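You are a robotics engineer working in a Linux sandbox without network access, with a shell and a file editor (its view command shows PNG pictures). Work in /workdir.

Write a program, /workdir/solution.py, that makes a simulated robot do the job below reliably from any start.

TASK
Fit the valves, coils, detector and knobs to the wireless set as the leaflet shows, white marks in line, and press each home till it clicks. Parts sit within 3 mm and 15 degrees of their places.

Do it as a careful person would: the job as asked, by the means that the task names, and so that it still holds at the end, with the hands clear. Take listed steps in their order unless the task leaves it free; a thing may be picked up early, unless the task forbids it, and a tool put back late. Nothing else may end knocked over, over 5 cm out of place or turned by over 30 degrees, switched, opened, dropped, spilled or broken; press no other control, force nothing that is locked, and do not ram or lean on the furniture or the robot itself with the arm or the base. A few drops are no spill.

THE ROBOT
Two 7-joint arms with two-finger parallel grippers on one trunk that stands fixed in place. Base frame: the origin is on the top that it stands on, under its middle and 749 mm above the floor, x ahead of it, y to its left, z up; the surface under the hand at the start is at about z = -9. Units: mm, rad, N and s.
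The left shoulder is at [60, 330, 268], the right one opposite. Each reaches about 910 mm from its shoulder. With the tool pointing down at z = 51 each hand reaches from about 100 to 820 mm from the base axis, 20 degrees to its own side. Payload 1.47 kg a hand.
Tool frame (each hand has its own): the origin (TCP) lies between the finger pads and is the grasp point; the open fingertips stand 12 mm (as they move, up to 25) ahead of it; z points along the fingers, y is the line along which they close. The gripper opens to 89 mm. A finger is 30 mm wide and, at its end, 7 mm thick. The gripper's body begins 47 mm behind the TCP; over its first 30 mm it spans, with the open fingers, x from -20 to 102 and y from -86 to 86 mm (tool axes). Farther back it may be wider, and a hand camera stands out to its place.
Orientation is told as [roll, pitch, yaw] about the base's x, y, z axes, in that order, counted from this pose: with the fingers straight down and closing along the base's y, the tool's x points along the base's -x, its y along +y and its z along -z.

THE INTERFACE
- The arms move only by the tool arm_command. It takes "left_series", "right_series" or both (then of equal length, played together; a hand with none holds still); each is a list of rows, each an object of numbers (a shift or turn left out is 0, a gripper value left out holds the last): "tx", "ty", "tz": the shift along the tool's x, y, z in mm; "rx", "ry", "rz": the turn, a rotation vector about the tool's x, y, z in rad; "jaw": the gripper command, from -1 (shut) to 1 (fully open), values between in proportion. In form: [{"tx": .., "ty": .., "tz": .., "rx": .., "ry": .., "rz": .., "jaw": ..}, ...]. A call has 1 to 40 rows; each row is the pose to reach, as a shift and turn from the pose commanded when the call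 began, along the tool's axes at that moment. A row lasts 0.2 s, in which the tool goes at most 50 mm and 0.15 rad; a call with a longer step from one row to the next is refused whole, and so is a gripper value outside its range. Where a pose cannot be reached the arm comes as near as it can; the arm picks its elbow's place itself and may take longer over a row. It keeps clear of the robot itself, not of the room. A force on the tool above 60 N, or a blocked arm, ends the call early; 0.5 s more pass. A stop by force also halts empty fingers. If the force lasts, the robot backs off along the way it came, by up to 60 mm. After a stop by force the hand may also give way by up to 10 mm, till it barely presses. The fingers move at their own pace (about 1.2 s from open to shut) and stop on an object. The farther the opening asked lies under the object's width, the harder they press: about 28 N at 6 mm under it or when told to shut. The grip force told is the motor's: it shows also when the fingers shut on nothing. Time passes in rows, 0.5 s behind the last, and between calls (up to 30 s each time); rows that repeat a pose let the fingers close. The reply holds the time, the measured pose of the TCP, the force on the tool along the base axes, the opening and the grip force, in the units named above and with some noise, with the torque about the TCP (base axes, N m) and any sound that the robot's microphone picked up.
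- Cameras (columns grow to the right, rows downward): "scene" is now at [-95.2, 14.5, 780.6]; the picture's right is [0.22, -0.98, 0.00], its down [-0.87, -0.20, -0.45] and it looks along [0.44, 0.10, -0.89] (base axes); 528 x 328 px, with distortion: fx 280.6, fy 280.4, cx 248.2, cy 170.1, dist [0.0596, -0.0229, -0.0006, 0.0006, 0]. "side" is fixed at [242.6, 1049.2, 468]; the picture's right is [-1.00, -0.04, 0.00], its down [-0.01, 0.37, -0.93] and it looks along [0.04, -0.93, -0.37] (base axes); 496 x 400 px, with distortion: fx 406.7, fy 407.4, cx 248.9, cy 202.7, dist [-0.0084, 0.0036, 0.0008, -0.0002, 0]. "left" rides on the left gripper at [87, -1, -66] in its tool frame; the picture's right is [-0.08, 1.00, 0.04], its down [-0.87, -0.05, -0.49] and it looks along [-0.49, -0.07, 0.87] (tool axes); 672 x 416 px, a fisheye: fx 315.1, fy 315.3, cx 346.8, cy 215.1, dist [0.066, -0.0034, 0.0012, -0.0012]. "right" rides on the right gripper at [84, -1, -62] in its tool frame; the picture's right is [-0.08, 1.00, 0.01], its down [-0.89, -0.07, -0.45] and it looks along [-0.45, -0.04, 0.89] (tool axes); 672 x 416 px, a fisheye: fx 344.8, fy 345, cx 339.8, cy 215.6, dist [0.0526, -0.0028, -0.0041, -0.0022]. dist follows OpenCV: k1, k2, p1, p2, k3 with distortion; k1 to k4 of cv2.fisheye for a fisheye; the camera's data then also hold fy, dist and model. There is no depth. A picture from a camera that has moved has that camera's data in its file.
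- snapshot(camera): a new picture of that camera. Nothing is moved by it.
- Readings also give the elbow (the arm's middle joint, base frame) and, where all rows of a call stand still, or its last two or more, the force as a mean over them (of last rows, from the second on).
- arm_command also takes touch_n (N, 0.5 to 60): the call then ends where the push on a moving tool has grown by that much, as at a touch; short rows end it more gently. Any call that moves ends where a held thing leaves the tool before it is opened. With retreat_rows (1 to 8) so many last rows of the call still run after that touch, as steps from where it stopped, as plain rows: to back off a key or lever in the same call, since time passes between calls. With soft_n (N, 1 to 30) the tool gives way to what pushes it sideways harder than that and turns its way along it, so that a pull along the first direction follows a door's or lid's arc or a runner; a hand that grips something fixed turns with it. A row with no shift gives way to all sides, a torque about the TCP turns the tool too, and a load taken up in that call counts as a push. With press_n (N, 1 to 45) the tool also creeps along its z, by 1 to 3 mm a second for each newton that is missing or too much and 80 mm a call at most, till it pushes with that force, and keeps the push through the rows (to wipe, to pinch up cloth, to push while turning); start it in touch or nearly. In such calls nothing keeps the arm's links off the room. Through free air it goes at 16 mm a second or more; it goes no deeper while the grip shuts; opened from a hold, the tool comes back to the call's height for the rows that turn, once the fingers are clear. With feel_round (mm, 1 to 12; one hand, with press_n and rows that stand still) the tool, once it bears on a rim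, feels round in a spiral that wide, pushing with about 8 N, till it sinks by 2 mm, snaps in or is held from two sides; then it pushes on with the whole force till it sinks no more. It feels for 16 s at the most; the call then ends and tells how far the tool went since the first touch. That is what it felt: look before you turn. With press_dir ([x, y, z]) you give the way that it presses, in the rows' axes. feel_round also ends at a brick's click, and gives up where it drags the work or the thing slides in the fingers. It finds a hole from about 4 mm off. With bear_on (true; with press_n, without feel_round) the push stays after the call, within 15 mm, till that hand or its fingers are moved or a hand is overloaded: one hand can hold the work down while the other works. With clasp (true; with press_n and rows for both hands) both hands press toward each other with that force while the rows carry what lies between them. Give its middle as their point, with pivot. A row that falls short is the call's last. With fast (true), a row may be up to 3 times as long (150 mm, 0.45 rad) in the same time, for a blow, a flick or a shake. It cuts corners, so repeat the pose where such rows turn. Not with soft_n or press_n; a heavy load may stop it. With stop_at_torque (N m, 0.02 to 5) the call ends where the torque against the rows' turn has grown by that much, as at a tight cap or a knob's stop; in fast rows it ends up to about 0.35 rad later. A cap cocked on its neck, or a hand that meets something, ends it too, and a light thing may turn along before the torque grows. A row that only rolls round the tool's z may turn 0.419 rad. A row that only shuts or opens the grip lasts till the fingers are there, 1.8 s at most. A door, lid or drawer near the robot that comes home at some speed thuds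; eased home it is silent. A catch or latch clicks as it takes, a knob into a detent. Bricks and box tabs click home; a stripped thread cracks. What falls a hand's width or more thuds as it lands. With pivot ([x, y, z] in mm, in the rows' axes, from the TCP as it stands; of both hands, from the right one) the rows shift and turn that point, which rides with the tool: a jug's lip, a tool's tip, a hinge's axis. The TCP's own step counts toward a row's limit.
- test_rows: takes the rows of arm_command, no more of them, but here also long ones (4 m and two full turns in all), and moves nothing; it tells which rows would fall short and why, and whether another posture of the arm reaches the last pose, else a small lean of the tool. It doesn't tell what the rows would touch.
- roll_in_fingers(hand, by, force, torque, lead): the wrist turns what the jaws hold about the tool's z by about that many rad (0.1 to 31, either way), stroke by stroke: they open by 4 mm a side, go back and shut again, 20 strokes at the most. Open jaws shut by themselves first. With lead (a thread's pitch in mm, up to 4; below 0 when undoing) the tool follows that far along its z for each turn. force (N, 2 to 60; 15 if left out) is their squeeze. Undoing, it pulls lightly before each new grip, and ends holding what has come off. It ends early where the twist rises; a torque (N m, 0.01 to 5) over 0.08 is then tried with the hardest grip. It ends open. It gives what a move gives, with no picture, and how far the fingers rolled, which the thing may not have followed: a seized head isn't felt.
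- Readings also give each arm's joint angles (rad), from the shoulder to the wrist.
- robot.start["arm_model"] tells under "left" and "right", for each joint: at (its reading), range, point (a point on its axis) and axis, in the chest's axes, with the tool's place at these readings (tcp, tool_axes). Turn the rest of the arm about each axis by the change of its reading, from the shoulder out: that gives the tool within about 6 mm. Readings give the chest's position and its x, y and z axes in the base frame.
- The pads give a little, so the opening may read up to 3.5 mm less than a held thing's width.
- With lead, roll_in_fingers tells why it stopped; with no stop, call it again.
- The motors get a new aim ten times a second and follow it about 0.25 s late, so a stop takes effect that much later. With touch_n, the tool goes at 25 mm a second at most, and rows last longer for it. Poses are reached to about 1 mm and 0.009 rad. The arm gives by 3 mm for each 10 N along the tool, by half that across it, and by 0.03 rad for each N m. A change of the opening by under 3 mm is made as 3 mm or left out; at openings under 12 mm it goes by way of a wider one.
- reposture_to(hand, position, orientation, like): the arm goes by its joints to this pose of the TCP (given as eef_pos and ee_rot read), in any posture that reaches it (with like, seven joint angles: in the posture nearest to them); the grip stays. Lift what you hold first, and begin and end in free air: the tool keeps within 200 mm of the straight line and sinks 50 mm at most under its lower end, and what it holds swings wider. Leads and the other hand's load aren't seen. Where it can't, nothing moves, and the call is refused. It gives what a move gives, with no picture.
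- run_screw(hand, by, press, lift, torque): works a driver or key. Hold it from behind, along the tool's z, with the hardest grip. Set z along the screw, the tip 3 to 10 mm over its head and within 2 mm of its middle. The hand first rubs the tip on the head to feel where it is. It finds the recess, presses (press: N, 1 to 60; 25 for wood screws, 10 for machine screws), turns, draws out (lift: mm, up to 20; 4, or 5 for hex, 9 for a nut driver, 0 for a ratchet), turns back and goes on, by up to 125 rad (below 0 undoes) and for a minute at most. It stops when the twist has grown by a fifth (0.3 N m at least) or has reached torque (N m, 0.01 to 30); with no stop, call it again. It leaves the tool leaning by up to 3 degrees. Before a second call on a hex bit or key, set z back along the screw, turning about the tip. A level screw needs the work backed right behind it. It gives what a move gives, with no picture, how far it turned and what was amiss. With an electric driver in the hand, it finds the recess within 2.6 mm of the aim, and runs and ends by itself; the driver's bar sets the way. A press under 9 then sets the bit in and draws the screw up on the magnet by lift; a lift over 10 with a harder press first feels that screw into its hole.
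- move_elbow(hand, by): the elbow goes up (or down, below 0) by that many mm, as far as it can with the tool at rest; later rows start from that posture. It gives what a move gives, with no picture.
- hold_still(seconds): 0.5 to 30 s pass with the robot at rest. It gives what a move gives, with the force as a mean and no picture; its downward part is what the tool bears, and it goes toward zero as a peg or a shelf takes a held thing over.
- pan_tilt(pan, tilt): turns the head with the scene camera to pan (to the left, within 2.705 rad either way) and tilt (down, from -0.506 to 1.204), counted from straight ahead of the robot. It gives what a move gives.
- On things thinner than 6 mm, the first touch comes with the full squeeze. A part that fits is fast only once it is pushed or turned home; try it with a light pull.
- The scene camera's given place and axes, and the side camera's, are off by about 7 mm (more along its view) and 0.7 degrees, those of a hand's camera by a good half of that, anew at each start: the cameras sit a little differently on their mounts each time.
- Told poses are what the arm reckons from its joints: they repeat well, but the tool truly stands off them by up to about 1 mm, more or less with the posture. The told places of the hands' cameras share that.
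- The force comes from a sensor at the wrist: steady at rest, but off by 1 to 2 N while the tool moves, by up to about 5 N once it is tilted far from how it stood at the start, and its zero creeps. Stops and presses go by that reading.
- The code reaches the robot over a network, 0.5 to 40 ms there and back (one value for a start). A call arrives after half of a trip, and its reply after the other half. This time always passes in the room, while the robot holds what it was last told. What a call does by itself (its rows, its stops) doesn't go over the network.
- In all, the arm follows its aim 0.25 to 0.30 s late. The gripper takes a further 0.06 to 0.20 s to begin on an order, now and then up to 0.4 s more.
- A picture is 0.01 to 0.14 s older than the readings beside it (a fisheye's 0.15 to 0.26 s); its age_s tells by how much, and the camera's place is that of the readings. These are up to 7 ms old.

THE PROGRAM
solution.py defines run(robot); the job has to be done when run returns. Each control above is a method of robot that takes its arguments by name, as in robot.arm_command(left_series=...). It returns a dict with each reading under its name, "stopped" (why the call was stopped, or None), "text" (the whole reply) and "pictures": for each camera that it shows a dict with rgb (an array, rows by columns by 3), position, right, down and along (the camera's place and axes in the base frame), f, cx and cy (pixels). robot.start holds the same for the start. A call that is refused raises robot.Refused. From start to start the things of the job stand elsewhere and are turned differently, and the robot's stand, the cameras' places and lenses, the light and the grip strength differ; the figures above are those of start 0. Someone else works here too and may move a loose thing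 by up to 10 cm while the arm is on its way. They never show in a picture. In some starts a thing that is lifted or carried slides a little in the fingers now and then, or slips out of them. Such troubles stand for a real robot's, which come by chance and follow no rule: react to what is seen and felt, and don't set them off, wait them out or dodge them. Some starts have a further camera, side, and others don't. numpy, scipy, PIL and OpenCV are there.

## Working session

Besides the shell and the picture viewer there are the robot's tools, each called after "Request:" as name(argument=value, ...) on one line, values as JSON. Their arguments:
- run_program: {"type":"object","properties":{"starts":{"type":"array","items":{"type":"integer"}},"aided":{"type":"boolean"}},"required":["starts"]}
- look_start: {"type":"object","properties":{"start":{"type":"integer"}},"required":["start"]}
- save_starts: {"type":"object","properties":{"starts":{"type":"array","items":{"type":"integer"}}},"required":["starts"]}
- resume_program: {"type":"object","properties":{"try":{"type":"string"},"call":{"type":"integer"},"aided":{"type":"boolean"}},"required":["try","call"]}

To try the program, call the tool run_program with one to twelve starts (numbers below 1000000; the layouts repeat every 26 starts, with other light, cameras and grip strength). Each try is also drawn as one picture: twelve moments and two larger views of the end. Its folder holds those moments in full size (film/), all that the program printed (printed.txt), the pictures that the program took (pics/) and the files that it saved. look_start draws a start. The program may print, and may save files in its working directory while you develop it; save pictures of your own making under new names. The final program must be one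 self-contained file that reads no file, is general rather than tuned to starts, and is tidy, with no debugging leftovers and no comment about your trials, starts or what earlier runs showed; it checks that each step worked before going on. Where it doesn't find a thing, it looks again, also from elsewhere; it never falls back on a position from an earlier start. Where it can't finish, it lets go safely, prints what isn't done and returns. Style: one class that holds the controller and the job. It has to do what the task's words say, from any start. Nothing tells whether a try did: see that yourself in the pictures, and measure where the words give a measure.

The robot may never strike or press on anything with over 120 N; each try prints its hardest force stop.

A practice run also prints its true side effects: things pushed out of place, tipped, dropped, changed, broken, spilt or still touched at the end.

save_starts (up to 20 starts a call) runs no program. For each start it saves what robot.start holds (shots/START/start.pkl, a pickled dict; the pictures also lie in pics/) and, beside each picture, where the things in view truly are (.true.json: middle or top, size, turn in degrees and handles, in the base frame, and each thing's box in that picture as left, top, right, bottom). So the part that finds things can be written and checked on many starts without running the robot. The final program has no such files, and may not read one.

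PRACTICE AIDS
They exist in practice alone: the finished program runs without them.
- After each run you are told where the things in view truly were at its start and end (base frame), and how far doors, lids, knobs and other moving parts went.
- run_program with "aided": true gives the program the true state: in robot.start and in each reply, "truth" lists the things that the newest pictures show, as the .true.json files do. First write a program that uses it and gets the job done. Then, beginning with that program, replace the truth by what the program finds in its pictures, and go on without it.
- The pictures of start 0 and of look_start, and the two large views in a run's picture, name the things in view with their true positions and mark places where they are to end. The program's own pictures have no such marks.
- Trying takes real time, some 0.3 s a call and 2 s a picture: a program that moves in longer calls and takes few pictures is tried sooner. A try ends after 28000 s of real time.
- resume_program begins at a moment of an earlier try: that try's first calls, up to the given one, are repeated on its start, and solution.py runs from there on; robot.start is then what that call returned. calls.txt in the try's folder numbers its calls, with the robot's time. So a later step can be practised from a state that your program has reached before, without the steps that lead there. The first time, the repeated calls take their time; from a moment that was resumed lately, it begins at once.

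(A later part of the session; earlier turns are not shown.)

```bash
        return abs(self.opening(hand) - part.width) < 4.5 and self.reading[hand + "_gripper_force"] > 8

    def take(self, part):
        """Finds a part and picks it up, or first drags it clear if it lies too close to something."""
        self.locate(part)
        if part.marked and stands(part):
            self.read_mark(part)
        plan = self.plan_transfer(part)
        keep(self, part)  # DEV
        if plan.cost > 18 + 9 * part.moves and self.drag(part):
            return
        if np.isinf(plan.cost):
            raise RuntimeError("no hand can take it where it lies")
        print("PLAN", part.name, plan.hand, plan.final, round(plan.cost, 1), plan.dbg, part.pose[:3, 3], plan.goal[:3, 3])  # DEV
        hand = plan.hand
        self.set_jaw(hand, part.width + 2 * PLAY)
        self.travel(hand, plan.over_part)
        self.confirm(part, self.look(hand))
        tool = part.pose @ plan.grip
        self.move(hand, shift(40 * Z) @ tool, step=15)
        touched = self.move(hand, tool, step=8, touch_n=7)
        if apart(self.tool(hand), tool)[0] < 3.5:
            if touched:
                self.rise(hand, 1)
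            self.set_jaw(hand, part.width - 9)
        if not self.holds(hand, part):
            self.mishaps.append((hand, plan.over_part))
            self.set_jaw(hand, part.width + 2 * PLAY)
            raise RuntimeError("the fingers missed it")
        grip = inverse(self.tool(hand)) @ part.pose
        grip[1, 3] = inverse(plan.grip)[1, 3]
        self.held = Record(hand=hand, part=part, grip=grip)
        self.rise(hand, LIFT, step=12)
        self.measure_grip(self.look(hand))

    def touch_top(self, part, point, move):
        """Sets the shut fingertips on a part so that they can go on by a move; gives the hand."""
        tools, options = shift(point) @ fingertip_poses(), []
        for hand in HANDS:
            balls, obstacles = hand_balls(0, 0, self.mount[hand]), self.obstacles(hand, part)
            cost, postures = self.reach(hand, tools, balls, obstacles, LIFT)
            for share in 0.5, 1:
                cost = np.maximum(cost, self.reach(hand, shift(share * move) @ tools, balls, obstacles)[0])
            options += zip(cost + 15 * (1 + tools[:, 2, 2]), [hand] * len(tools), postures, tools)
        cost, hand, posture, tool = min(options, key=lambda option: option[0])
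        if np.isinf(cost):
            return None
        self.travel(hand, posture)
        self.set_jaw(hand, 0)
        self.move(hand, shift(15 * Z) @ tool, step=8, touch_n=4)
        self.move(hand, shift(-6 * Z) @ tool, step=1.5, touch_n=3)
        return hand

    def drag(self, part):
        """Draws a part into the open with the fingertips on top of it; tells if that could be done."""
        hull, point = apply(part.pose, part.hull), apply(part.pose, 14 * Z)
        point[2] = hull[:, 2].max()
        moves = np.vstack([length * heading(circle(16)) for length in (30, 60, 90, 120)])
        swept = self.room(part, hull + np.linspace(0, moves, 9)[:, :, None]).min(2)
        gain = np.minimum(swept[-1], 90) - swept[0] - 0.05 * norm(moves)
        gain[(swept.min(0) < np.minimum(swept[0], 4) - 2) | (point[2] > self.table + 55)] = -np.inf
        for best in np.argsort(-gain)[:min(np.isfinite(gain).sum(), 16)]:
            hand = self.touch_top(part, point, moves[best])
            if hand:
                say("drag", part.name, moves[best], gain[best])  # DEV
                self.move(hand, shift(moves[best]) @ self.aim[hand], step=4, press_n=5)
                self.rise(hand, LIFT)
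                part.pose, part.moves = shift(moves[best]) @ part.pose, part.moves + 0.3
                return True
        return False

    def measure_grip(self, view):
        """Checks how the part lies in the fingers, and finds it anew if it has slid or swung in them."""
        held, part = self.held, self.held.part
        if not self.holds(held.hand, part):
            raise RuntimeError("it slipped out of the fingers")
        was = view.tool @ held.grip
        sight = frame(view.tool[:3, 1], apply(was, part.middle) - view.camera[:3, 3], 0)[:3, :3]
        pose, share = fit([view], part.model, was, (0.25, 0.5, 0.01, 0.001, 0.001, 0.002), (6, 4, 4), axes=sight)
        first = share  # DEV
        if share < 0.7:
            pads, axes = (tip_ahead(part.width) - 8) * Z, view.tool[:3, :3]
            guesses = [view.tool @ shift((x, 0, z)) @ turn(swing * Y, pads) @ held.grip
                       for x, z, swing in grid((0, -5, 5), (0, -5, 5), (0, -0.25, 0.25))]
            slid = max((fit([view], part.model, guess, (1, 0.5, 1, 0.002, 0.03, 0.002), (12, 8, 5, 4), axes=axes)
                        for guess in guesses), key=lambda found: found[1] - 0.01 * apart(found[0], was)[0])
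            if slid[1] > max(share + 0.22, 0.45):
                pose, share = slid
                say("slid", part.name, first, share, (inverse(view.tool) @ pose - held.grip)[:3, 3])  # DEV
        if part.marked and stands(part):
            angle, plainness = mark_angle([view], part, pose, self.scale)
            print("  mark in hand", np.degrees(angle), plainness)  # DEV
            if plainness > 0.3:
                pose = pose @ turn(angle * Z)
        print("grip", first, share, (inverse(view.tool) @ pose - held.grip)[:3, 3], np.degrees(rotation_of(inverse(view.tool) @ pose @ inverse(held.grip))), off(part, pose))  # DEV
        dump("grip", view, part, was, pose, self.deck, self.scale)  # DEV
        held.grip = inverse(view.tool) @ pose

    def let_go(self, pose):
        """Opens the fingers on a part that now rests in a pose, and lifts them clear."""
        hand, part, self.held = self.held.hand, self.held.part, None
        part.pose = pose
        self.set_jaw(hand, part.width + 2 * PLAY)
        self.rise(hand, LIFT, step=12)

    def deliver(self, part):
        """Carries the held part to its seat, or to a spot from which it can be taken better."""
        plan = self.plan_transfer(part)
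        if np.isinf(plan.cost):
            raise RuntimeError("there is no place to bring it to")
        print("GOAL", part.name, plan.final, round(plan.cost, 1), plan.goal[:3, 3])  # DEV
        self.travel(plan.hand, plan.over_goal)
        view = self.look(plan.hand)
        self.measure_grip(view)
        if plan.final:
            self.insert(part, plan.hand, self.follow_set(view) @ plan.goal)
        else:
            self.set_down(part, plan.hand, plan.goal)

    def set_down(self, part, hand, goal):
        tool = goal @ inverse(self.held.grip)
        if self.move(hand, shift(8 * Z) @ tool, step=8, touch_n=5):
            self.furniture.append(obstacle("block", box(goal[:3, 3], np.full(3, 40))))
            raise RuntimeError("something lies where it was to be put down")
        self.move(hand, shift(-5 * Z) @ tool, step=1, touch_n=3)
        part.moves, part.misses = part.moves + 1, 0
        self.let_go(goal)

    def press(self, part, hand, home, hardest, idle):
        """Presses down ever harder, giving way sideways, till the part clicks or the fingers slide."""
        for _ in range(25):
            force = self.force(hand) - idle
            left = self.tool(hand)[2, 3] - home
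            if part.fitted or left < -4 or force[2] > (hardest if left < 6 else 16):
                break
            if self.move(hand, shift(np.r_[0.15 * force[:2], -1.2]) @ self.aim[hand], rest=2):
                break
        say("PRESS", part.name, part.fitted, force, round(left, 1))  # DEV
        self.move(hand, self.tool(hand), step=4)
        return left

    def insert(self, part, hand, goal):
        """Lines the held part up over its seat, feels it in and presses it home."""
        self.move(hand, shift((part.entry + HOVER) * Z) @ goal @ inverse(self.held.grip), step=12)
        view, idle = self.look(hand), self.force(hand)
        self.measure_grip(view)
        goal = self.follow_set(view) @ goal
        tool = goal @ inverse(self.held.grip)
        self.move(hand, shift((part.entry + 5) * Z) @ tool, step=4)
        self.move(hand, tool, step=1.5, touch_n=5)
        print("touched", self.tool(hand)[2, 3] - tool[2, 3], "of", part.entry)  # DEV
        if self.tool(hand)[2, 3] - tool[2, 3] > part.entry - 3.5:
            self.move(hand, self.aim[hand], rest=4, press_n=10, press_dir=(-tool[2, :3]).tolist(), feel_round=4)
        if self.press(part, hand, tool[2, 3], 44, idle) > 6 and not part.fitted:
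            part.misses += 1
            raise RuntimeError("it did not find its way in")
        self.let_go(goal)

    def press_from_above(self, part):
        """Presses a part that sits in its seat but has not clicked, with the shut fingertips."""
        top = apply(part.pose, part.hull[:, 2].max() * Z)
        hand = self.touch_top(part, top, np.zeros(3))
        if not hand:
            raise RuntimeError("no hand can press it")
        fingertips = apply(self.tool(hand), grid((-15, 15), (-7, 7), [tip_ahead(0)]))[:, 2].min()
        left = self.press(part, hand, self.tool(hand)[2, 3] + top[2] - fingertips, 48, self.force(hand))
        self.rise(hand, LIFT)
        if not part.fitted:
            part.pose = shift(left * Z) @ part.pose
            raise RuntimeError("it does not click")

    def back_off(self):
        """After a failed step: lifts a low hand, and gives up a part that has left the fingers."""
        if self.held and not self.holds(self.held.hand, self.held.part):
            under = self.tool(self.held.hand)[:3, 3] * (1, 1, 0) + self.table * Z
            self.let_go(shift(under) @ self.held.part.rests[0][0])
        for hand in HANDS:
            if self.tool(hand)[2, 3] < 180:
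                self.rise(hand, 40, step=12)

    # ------------------------------------------------------------ the whole job

    def fit_part(self, part):
        """Takes one step after another with a part till it has clicked home."""
        for _ in range(16):
            if part.fitted:
                return
            try:
                if self.held:
                    self.deliver(self.held.part)
                elif part.pose is not None and apart(part.pose, self.deck @ part.seat)[0] < 6:
                    self.press_from_above(part)
                else:
                    self.take(part)
            except RuntimeError as trouble:
                say("TROUBLE", part.name, str(trouble)[:90])  # DEV
                part.troubles = getattr(part, "troubles", 0) + 1  # DEV
                self.back_off()
                if part.troubles > 2 and not self.held: return  # DEV

    def run(self):
        self.take_stock()
        for part in self.parts:
            self.fit_part(part)
        for hand in HANDS:
            self.park(hand)


def run(robot):
    WirelessSetJob(robot).run()
E
cat > t9.py <<'E'
from data import *
def one(run):
    D,j=cal_job(run); j.find_all([]); true_parts(D,j); o=[]; t0=time.time()
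    j.travel=j.set_jaw=j.move=j.rise=lambda *a,**k:None; core.say=lambda *a:None
    for p in j.parts:
        s=''
        for k in range(5):
            pl=j.plan_transfer(p)
            if pl.cost>18+9*p.moves and j.drag(p): s+=f'D{pl.cost:.0f}'.replace('inf',''); continue
            if np.isinf(pl.cost): s+='NONE'; break
            s+=f"{pl.hand[0]}{pl.cost:.0f}({pl.dbg[0]})"; p.pose=pl.goal; p.moves+=1
            if pl.final: break
        p.pose=j.seats(p)[0]; p.fitted=True; o.append(s)
    return run[-3:]+' '+' '.join(o).replace('(0)','')+f' t{time.time()-t0:.0f}'
for l in Pool(2).imap(one,[r for r in SURVEYS if len(sys.argv)<2 or r[-3:] in sys.argv]): print(l,flush=True)
E
python3 build.py; OMP_NUM_THREADS=1 python3 t9.py
```

```text
multiprocessing.pool.RemoteTraceback: 
"""
Traceback (most recent call last):
  File "/workdir/dev/t9.py", line 3, in one
    D,j=cal_job(run); j.find_all([]); true_parts(D,j); o=[]; t0=time.time()
        ~~~~~~~^^^^^
  File "/workdir/dev/data.py", line 56, in cal_job
    j.views=[v for v in D.views if v.tag in tags]; even_out(j.views); j.parts=make_parts(j.scale)
                                                                              ~~~~~~~~~~^^^^^^^^^
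  File "/workdir/dev/core.py", line 292, in make_parts
    parts = [part("tuning knob", tuning_knob_model(), upright, at + Z, 13.3, 27, 16, *knob_ways)
             ~~~~^^^^^^^^^^^^^^^^^^^^^^^^^^^^^^^^^^^^^^^^^^^^^^^^^^^^^^^^^^^^^^^^^^^^^^^^^^^^^^^
  File "/workdir/dev/core.py", line 284, in part
    thing.grips = grips_for(thing.model, thing.width, scale * waist, *ways)
                  ~~~~~~~~~^^^^^^^^^^^^^^^^^^^^^^^^^^^^^^^^^^^^^^^^^^^^^^^^
  File "/workdir/dev/core.py", line 258, in grips_for
    free = np.all([distance_to(faces_of(piece.points), points).min(1) > 1.5 for piece in model], 0)
                               ~~~~~~~~^^^^^^^^^^^^^^
  File "/workdir/dev/core.py", line 106, in faces_of
    return np.unique(ConvexHull(points).equations.round(4), axis=0)
                     ~~~~~~~~~~^^^^^^^^
  File "scipy/spatial/_qhull.pyx", line 2492, in scipy.spatial._qhull.ConvexHull.__init__
  File "scipy/spatial/_qhull.pyx", line 356, in scipy.spatial._qhull._Qhull.__init__
scipy.spatial._qhull.QhullError: QH6154 Qhull precision error: Initial simplex is flat (facet 1 is coplanar with the interior point)

While executing:  | qhull i Qt
Options selected for Qhull 2020.2.r 2020/08/31:
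  run-id 1493875940  incidence  Qtriangulate  _pre-merge  _zero-centrum
  _max-width 9.6  Error-roundoff 3e-14  _one-merge 2.1e-13
  _near-inside 1.1e-12  Visible-distance 6e-14  U-max-coplanar 6e-14
  Width-outside 1.2e-13  _wide-facet 3.6e-13  _maxoutside 2.4e-13

precision problems (corrected unless 'Q0' or an error)
      2 degenerate hyperplanes recomputed with gaussian elimination
      2 nearly singular or axis-parallel hyperplanes
      2 zero divisors during back substitute
      3 zero divisors during gaussian elimination

The input to qhull appears to be less than 3 dimensional, or a
computation has overflowed.

Qhull could not construct a clearly convex simplex from points:
- p1(v4):  -1.3   1.3    25
- p2(v3):  -1.3    11    25
- p4(v2):   1.3   1.3    25
- p0(v1):  -1.3   1.3    25

The center point is coplanar with a facet, or a vertex is coplanar
with a neighboring facet.  The maximum round off error for
computing distances is 3e-14.  The center point, facets and distances
to the center point are as follows:

center point  -0.6592    3.676    24.54

facet p2 p4 p0 distance=    0
facet p1 p4 p0 distance= -2.4
facet p1 p2 p0 distance= -0.66
facet p1 p2 p4 distance=    0

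These points either have a maximum or minimum x-coordinate, or
they maximize the determinant for k coordinates.  Trial points
are first selected from points that maximize a coordinate.

The min and max coordinates for each dimension are:
  0:    -1.318     1.318  difference= 2.637
  1:     1.268      10.9  difference= 9.634
  2:     24.54     24.54  difference=    0

If the input should be full dimensional, you have several options that
may determine an initial simplex:
  - use 'QJ'  to joggle the input and make it full dimensional
  - use 'QbB' to scale the points to the unit cube
  - use 'QR0' to randomly rotate the input for different maximum points
  - use 'Qs'  to search all points for the initial simplex
  - use 'En'  to specify a maximum roundoff error less than 3e-14.
  - trace execution with 'T3' to see the determinant for each point.

If the input is lower dimensional:
  - use 'QJ' to joggle the input and make it full dimensional
  - use 'Qbk:0Bk:0' to delete coordinate k from the input.  You should
    pick the coordinate with the least range.  The hull will have the
    correct topology.
  - determine the flat containing the points, rotate the points
    into a coordinate plane, and delete the other coordinates.
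  - add one or more points to make the input full dimensional.

"""

The above exception was the direct cause of the following exception:

Traceback (most recent call last):
  File "/workdir/dev/t9.py", line 15, in <module>
    for l in Pool(2).imap(one,[r for r in SURVEYS if len(sys.argv)<2 or r[-3:] in sys.argv]): print(l,flush=True)
             ~~~~~~~~~~~~^^^^^^^^^^^^^^^^^^^^^^^^^^^^^^^^^^^^^^^^^^^^^^^^^^^^^^^^^^^^^^^^^^^
scipy.spatial._qhull.QhullError: QH6154 Qhull precision error: Initial simplex is flat (facet 1 is coplanar with the interior point)

While executing:  | qhull i Qt
Options selected for Qhull 2020.2.r 2020/08/31:
  run-id 1493875940  incidence  Qtriangulate  _pre-merge  _zero-centrum
  _max-width 9.6  Error-roundoff 3e-14  _one-merge 2.1e-13
  _near-inside 1.1e-12  Visible-distance 6e-14  U-max-coplanar 6e-14
  Width-outside 1.2e-13  _wide-facet 3.6e-13  _maxoutside 2.4e-13

precision problems (corrected unless 'Q0' or an error)
      2 degenerate hyperplanes recomputed with gaussian elimination
      2 nearly singular or axis-parallel hyperplanes
      2 zero divisors during back substitute
      3 zero divisors during gaussian elimination

The input to qhull appears to be less than 3 dimensional, or a
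computation has overflowed.

Qhull could not construct a clearly convex simplex from points:
- p1(v4):  -1.3   1.3    25
- p2(v3):  -1.3    11    25
- p4(v2):   1.3   1.3    25
- p0(v1):  -1.3   1.3    25

The center point is coplanar with a facet, or a vertex is coplanar
with a neighboring facet.  The maximum round off error for
computing distances is 3e-14.  The center point, facets and distances
to the center point are as follows:

center point  -0.6592    3.676    24.54

facet p2 p4 p0 distance=    0
facet p1 p4 p0 distance= -2.4
facet p1 p2 p0 distance= -0.66
facet p1 p2 p4 distance=    0

These points either have a maximum or minimum x-coordinate, or
they maximize the determinant for k coordinates.  Trial points
are first selected from points that maximize a coordinate.

The min and max coordinates for each dimension are:
  0:    -1.318     1.318  difference= 2.637
  1:     1.268      10.9  difference= 9.634
  2:     24.54     24.54  difference=    0

If the input should be full dimensional, you have several options that
may determine an initial simplex:
  - use 'QJ'  to joggle the input and make it full dimensional
  - use 'QbB' to scale the points to the unit cube
  - use 'QR0' to randomly rotate the input for different maximum points
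  - use 'Qs'  to search all points for the initial simplex
  - use 'En'  to specify a maximum roundoff error less than 3e-14.
  - trace execution with 'T3' to see the determinant for each point.

If the input is lower dimensional:
  - use 'QJ' to joggle the input and make it full dimensional
  - use 'Qbk:0Bk:0' to delete coordinate k from the input.  You should
    pick the coordinate with the least range.  The hull will have the
    correct topology.
  - determine the flat containing the points, rotate the points
    into a coordinate plane, and delete the other coordinates.
  - add one or more points to make the input full dimensional.
```

```bash
cd /workdir; ls; ls src dev runs; wc -l src/*
```

```text
dev
pics
runs
shots
solution.py
src
start0
v
dev:
base0.py
build.py
cam0.py
core.py
data.py
ed.py
kin0.py
lg.sh
log5.pk
m_parts.py
m_set.py
m_set2.py
metro.py
mont.py
par15.pk
par15b.pk
proxy.py
rep.pk
show.py
t1.py
t10.py
t11.py
t12.py
t13.py
t14.py
t15.py
t16.py
t2.py
t3.py
t4.py
t4b.py
t4c.py
t5.py
t6.py
t7.py
t8.py
t9.py
truth_dump.py
x_exp.py
x_run.py
x_survey.py
x_true.py

runs:
003_start15
004_start15
005_start15
007_start15
008_start10
008_start3
009_start104
009_start105
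009_start106
009_start108
009_start109
009_start110
009_start111
009_start112
009_start113
009_start115
009_start116
009_start117
010_start114
010_start118
010_start119
010_start120
010_start121
010_start122
010_start123
010_start124
010_start125
010_start126
010_start127
010_start129
011_start106
011_start111
011_start116
012_start106
012_start116

src:
a_geometry.py
b1_things.py
b2_vision.py
c_arm.py
d_const.py
e_motion.py
f_look.py
g_plan.py
h_job.py
  129 src/a_geometry.py
  174 src/b1_things.py
  352 src/b2_vision.py
  147 src/c_arm.py
    9 src/d_const.py
  256 src/e_motion.py
  254 src/f_look.py
  102 src/g_plan.py
  214 src/h_job.py
 1637 total
```

```bash
cd /workdir; cat src/a_geometry.py src/b1_things.py
```

```text
"""Fits the knobs, the detector, the coils and the valves to the wireless set.

The hand cameras survey the table and are calibrated on the set's deck. Each part is
found by fitting its outline, taken with a grip from which it can be turned upright,
measured again in the fingers above its socket, and pressed home till it clicks.
Lengths are in mm, angles in rad; a pose is a 4 x 4 matrix.
"""
import itertools
from types import SimpleNamespace as Record

import cv2
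import numpy as np
from scipy.spatial import ConvexHull, cKDTree
from scipy.spatial.transform import Rotation

HANDS = ("left", "right")
SIDE = {"left": 1, "right": -1}
X, Y, Z = np.eye(3)
FINGERS_DOWN = np.diag([-1.0, 1.0, -1.0, 1.0])
FULL_OPENING = 88.8
deg = np.radians


# ---------------------------------------------------------------- geometry

def norm(v):
    return np.linalg.norm(v, axis=-1)


def unit(v):
    return np.asarray(v) / (norm(v)[..., None] + 1e-12)


def shift(v):
    """Pose (or poses) of a pure translation."""
    v = np.asarray(v, float)
    pose = np.tile(np.eye(4), v.shape[:-1] + (1, 1))
    pose[..., :3, 3] = v
    return pose


def turn(vector, about=(0, 0, 0)):
    """Pose (or poses) of a rotation vector's turn about a point."""
    rotation = Rotation.from_rotvec(vector).as_matrix()
    pose = shift(about - rotation @ about)
    pose[..., :3, :3] = rotation
    return pose


def frame(y, z, origin):
    """Pose with the given z axis and a y axis as near to y as can be."""
    z = unit(z)
    x = unit(np.cross(y, z))
    pose = shift(np.broadcast_to(origin, x.shape))
    pose[..., :3, :3] = np.stack(np.broadcast_arrays(x, np.cross(z, x), z), -1)
    return pose


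def inverse(pose):
    return np.linalg.inv(pose)


def apply(pose, points):
    """Points (n x 3) or one point, moved by a pose or by each of many."""
    points = np.asarray(points, float)
    if points.ndim == 1:
        return pose[..., :3, :3] @ points + pose[..., :3, 3]
    return points @ np.swapaxes(pose[..., :3, :3], -1, -2) + pose[..., None, :3, 3]


def rotation_of(pose):
    return Rotation.from_matrix(pose[..., :3, :3]).as_rotvec()


def apart(a, b, at=(0, 0, 0)):
    """Distance (of the point at) and angle between two poses."""
    return norm(apply(a, at) - apply(b, at)), norm(rotation_of(inverse(a) @ b))


def circle(count):
    return np.arange(count) * 2 * np.pi / count


def heading(angle):
    return np.stack([np.cos(angle), np.sin(angle), 0 * angle], -1)


def grid(*axes):
    return np.stack(np.meshgrid(*axes, indexing="ij"), -1).reshape(-1, len(axes)).astype(float)


def box(middle, size, bevel=0.0):
    corners = grid(*[(-0.5, 0.5)] * 3)
    cuts = 2 * bevel * (1 - np.eye(3)) if bevel else np.zeros((1, 3))
    return np.concatenate([corners * (size - cut) + middle for cut in cuts])


def lathe(profile, at=(0, 0, 0), axis=2, sides=32):
    """Corners of a body of revolution with a profile of (radius, height) pairs."""
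    rings = [heading(circle(sides)) * radius + Z * height for radius, height in profile]
    return np.roll(np.concatenate(rings), axis - 2, axis=1) + at


def faces_of(points):
    """Outward planes (normal, offset) of the convex body round some points."""
    return np.unique(ConvexHull(points).equations.round(4), axis=0)


def roll_pitch_yaw(pose):
    yaw = np.arctan2(pose[1, 0], pose[0, 0])
    rest = turn(-yaw * Z) @ pose
    return np.r_[np.arctan2(-rest[1, 2], rest[1, 1]), np.arctan2(-rest[2, 0], rest[0, 0]), yaw]


def distance_to(faces, points):
    """Distance of points from a convex body: never too large, negative inside."""
    return (points @ faces[:, :-1].T + faces[:, -1]).max(-1)


def hidden_by(faces, eye, points):
    """Which points a convex body hides from the eye."""
    rays = points - eye
    slope = rays @ faces[:, :3].T
    cross = -(faces[:, :3] @ eye + faces[:, 3]) / np.where(abs(slope) < 1e-9, 1e-9, slope)
    enter = np.where(slope < -1e-9, cross, 0).max(1)
    leave = np.where(slope < -1e-9, np.inf, cross).min(1)
    return (enter < leave) & (enter < 1 - 0.4 / norm(rays))


# ---------------------------------------------------------------- the things, at nominal size

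# Lightness, red over green and yellow over blue, as logarithms against the table top.
TONE_AXES = np.float32([[0.3, 0.3, 0.3], [0.9, -0.9, 0], [0.5, 0.5, -1]])
TONES = {"white": (0.4, 0, -0.1), "black": (-0.82, 0, -0.1), "deck": (-0.55, 0, -0.12),
         "red": (-0.5, 0.85, 0.4), "yellow": (-0.25, 0.1, 1.15), "green": (-0.5, -0.7, -0.05),
         "blue": (-0.38, -0.35, -0.92), "orange": (-0.35, 0.45, 0.62), "purple": (-0.5, 0.24, -0.55),
         "brown": (-0.52, 0.27, 0.24), "wood": (-0.07, 0.15, 0.3), "brass": (-0.25, 0.15, 0.55),
         "glass": (-0.18, 0, 0), "mirror": (-0.3, 0, -0.05), "metal": (-0.35, -0.02, -0.1),
         "tube": (-0.08, 0, -0.1), "hole": (-0.7, 0, 0)}
VALVE_SOCKETS = {"red": (-56, 44, 0), "yellow": (6, 44, 0), "green": (68, 44, 0), "blue": (130, 44, 0)}
PLUG_SOCKETS = {"white": (-56, -36, 12.7), "purple": (-125, -36, 12.7), "orange": (-125, 44, 12.7)}
DIALS = (14, -38, 0), (130, -38, 0)
SMALL_SHAFT = (72, -38, 0)
COIL_RADII = {"purple": 23, "orange": 29}
DECK_HEIGHT = 66.8


def solid(material, points, edged=True, hides=True):
    """A convex piece of a thing: edged if its outline shows, hides if it covers what is behind."""
    return Record(material=material, points=points, edged=edged,
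                  faces=faces_of(points) if hides else None)


def mark(material, points):
    return solid(material, points, hides=False)


def scaled(model, scale):
    return [solid(piece.material, piece.points * scale, piece.edged, piece.faces is not None)
            for piece in model]


def set_model():
    """The set, from the middle of its deck, with y towards the row of valves."""
    model = [solid("deck", box((0, 0, -0.3), (336, 166, 0.2)), edged=False, hides=False)]
    for colour, at in VALVE_SOCKETS.items():
        model += [mark(colour, lathe([(24.5, 0.2)], at)),
                  solid("black", lathe([(18, 0), (18, 16.2)], at, sides=16), edged=False),
                  mark("white", lathe([(18.5, 16.7)], at)), mark("black", lathe([(15.4, 16.8)], at)),
                  mark("white", box(at - 23.2 * Y + 0.4 * Z, (2.6, 13.9, 0)))]
    for colour, at in PLUG_SOCKETS.items():
        pin = 16 if colour == "white" else 9
        model.append(solid(colour, box(at - 6.35 * Z, (2 * pin + 22, 22, 12.7), 0.5)))
        model += [mark("black", lathe([(2.25, 0.05)], at + x * X, sides=12)) for x in (-pin, pin)]
    for at in DIALS:
        model.append(mark("white", np.array([(0, 23.45, 0), (-4.3, 32.2, 0), (4.3, 32.2, 0)]) + at))
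        model += [mark("white", apply(turn(deg(angle) * Z), box(26 * Y, (1.2, 4.3, 0))) + at)
                  for angle in range(-120, 121, 15) if angle]
    return model


def pins(half_span):
    return [solid("brass", lathe([(2, 0), (2, -10), (1.2, -12)], x * X, sides=12))
            for x in (-half_span, half_span)]


def tuning_knob_model():
    return [solid("black", lathe([(22, 0), (22, 3), (20.5, 4.6), (14, 5.7)])),
            solid("black", lathe([(13.6, 5.5), (13.6, 23), (12.8, 24)])),
            mark("white", box((0, 6, 24.2), (2.6, 9.5, 0))),
            mark("white", box((0, 18.2, 5.6), (2.6, 8.1, 0)))]


def small_knob_model():
    return [solid("brown", lathe([(12, 0), (12, 21.4), (8, 23.4)]))]


def detector_model():
    posts = [solid("brass", box((x, 0, 23.5), (5, 16, 19), 0.8)) for x in (-17.5, 17.5)]
    tube = solid("tube", lathe([(7, -15), (7, 15)], 24 * Z, axis=0, sides=12), edged=False)
    return [solid("black", box(7 * Z, (50, 18, 14), 0.8)), tube] + posts + pins(16)


def coil_model(colour, radius):
    middle, half = (radius + 12) * Z, 6 + radius / 15
    ring = [(radius - 0.6, -half), (radius, 1 - half), (radius, half - 1), (radius - 0.6, half)]
    holes = [mark("hole", lathe([(radius - 12, 1.01 * y)], middle, axis=1)) for y in (-half, half)]
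    return [solid(colour, lathe(ring, middle, axis=1)),
            solid("black", box(7 * Z, (34, 18, 14), 0.8))] + holes + pins(9)


def valve_model(colour):
    bulb = [(13.3, 30), (17.5, 54), (18, 60), (17.8, 66), (15.6, 73), (13, 77), (8, 81), (2, 83)]
    return [solid(colour, lathe([(13.3, 0), (14.8, 1.5), (14.8, 30)])),
            solid("mirror", lathe(bulb[4:], sides=24), edged=False),
            solid("metal", lathe([(6.8, 43), (6.8, 69)], sides=12)),
            mark("glass", lathe(bulb, sides=24))]


def resting(hull, tilt, turns, height=0.0):
    """Poses in which a thing rests at a height, so tilted, with its middle over the origin."""
    tipped = turn(deg(tilt) * X)
    points = apply(tipped, hull)
    foot = np.r_[(points.min(0) + points.max(0))[:2] / 2, points[:, 2].min() - height]
    return turn(np.outer(turns, Z)) @ shift(-foot) @ tipped


def make_thing(name, model, scale, rests, **more):
    model = scaled(model, scale)
    points = np.concatenate([piece.points for piece in model])
    outward = unit(grid(*[(-1, -0.4, 0, 0.4, 1)] * 3))
    hull = points[np.unique((points @ outward.T).argmax(0))]
    return Record(name=name, model=model, hull=hull, middle=(hull.min(0) + hull.max(0)) / 2,
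                  rests=[resting(hull, *rest) for rest in rests], pose=None, **more)


def stands(thing):
    return thing.pose[2, 2] > 0.9


def make_blocks(scale):
    turns = circle(30) / 2
    return [make_thing("valve block", [solid("wood", box(0, (125, 130, 12)))], scale, [(0, turns)]),
            make_thing("coil block", [solid("wood", box(0, (150, 80, 20)))], scale,
                       [(0, turns), (90, turns)])]


def grips_for(model, width, waist, sides, leans, bites, twists=(0,)):
    """Tool poses in a part's frame that grip its waist, and a cost for how poor a grip each is."""
    side, lean, twist, bite, slide = grid(circle(sides), deg(leans), deg(twists), bites,
                                          (-10, -5, 0, 5, 10)).T[..., None]
    tip = tip_ahead(width)
    poses = (turn(side * Z) @ shift(waist * Z) @ turn(twist * Y) @ turn(lean * X) @ frame(X, -Z, 0)
             @ shift(slide * X + (bite - tip) * Z))
    pads = grid(np.linspace(-15, 15, 7), (-width / 2 - 2, width / 2 + 2), tip - np.arange(0, 30, 5))
    palm = grid((-18, 0, 18), (-20, 0, 20), [-45])
    points = apply(poses, np.r_[pads, palm])
    free = np.all([distance_to(faces_of(piece.points), points).min(1) > 1.5 for piece in model], 0)
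    cost = 0.004 * slide ** 2 + 0.03 * (max(bites) - bite) ** 2 + abs(twist)
    return Record(poses=poses[free], cost=cost[free, 0])


def fingertip_poses():
    """Tool poses in which the shut fingertips touch the origin from above."""
    leans = turn(deg(grid((0, -20, 20), (0, -20, 20, -40, 40), [0])))
    poses = (frame(heading(circle(12)), -Z, 0)[:, None] @ leans).reshape(-1, 4, 4)
    return poses @ shift(np.sign(poses[:, 2, :3].round(2)) * (15, 7, tip_ahead(0)))


def varied(grips, cost, count=10):
    """Indices of the cheapest grips, no two of them turned alike."""
    order = np.argsort(cost)[:np.isfinite(cost).sum()]
    first = np.unique((20 * grips[order, :3, :3]).round().astype(int), axis=0, return_index=True)[1]
    return order[np.sort(first)[:count]]


def make_parts(scale):
    """The parts in the leaflet's order, each with its seat on the deck and how deep it enters."""
    def part(name, model, rests, seat, entry, width, waist, *ways):
        kind = name.split()[1]
        thing = make_thing(name, model, scale, rests, kind=kind, seat=shift(scale * np.array(seat)),
                           entry=scale * entry, width=scale * width, fitted=False, moves=0, misses=0,
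                           marked=kind == "valve" or name == "tuning knob")
        thing.grips = grips_for(thing.model, thing.width, scale * waist, *ways)
        return thing

    upright = [(0, [0])]
    plug_rests = [(90, circle(24)), (0, circle(12) / 2, 8 * scale)]
    knob_ways = 12, (-45, -30, -15, 0, 15, 30, 45), (-1, 1, 3, 5, 7)
    plug_ways = 2, (-120, -90, -70, -55, -45, -35, -25, 0, 25, 55, 70, 90, 120), (4, 7, 10)
    valve_ways = 24, (-115, -90, -70, -55, -40, -25, 0, 25, 45, 70, 90, 115), (3, 7, 11)
    parts = [part("tuning knob", tuning_knob_model(), upright, at + Z, 13.3, 27, 16, *knob_ways)
             for at in DIALS]
    parts += [part("small knob", small_knob_model(), upright, SMALL_SHAFT + Z, 13.3, 24, 14, *knob_ways),
              part("crystal detector", detector_model(), plug_rests, PLUG_SOCKETS["white"], 12, 40, 26,
                   *plug_ways)]
    parts += [part(colour + " coil", coil_model(colour, radius), plug_rests, PLUG_SOCKETS[colour], 12,
                   2 * radius, radius + 12, *plug_ways, (0, -25, 25, -50, 50))
              for colour, radius in COIL_RADII.items()]
    return parts + [part(colour + " valve", valve_model(colour), [(87, circle(24))] + upright, at, 16.7,
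                         36, 61, *valve_ways) for colour, at in VALVE_SOCKETS.items()]
```

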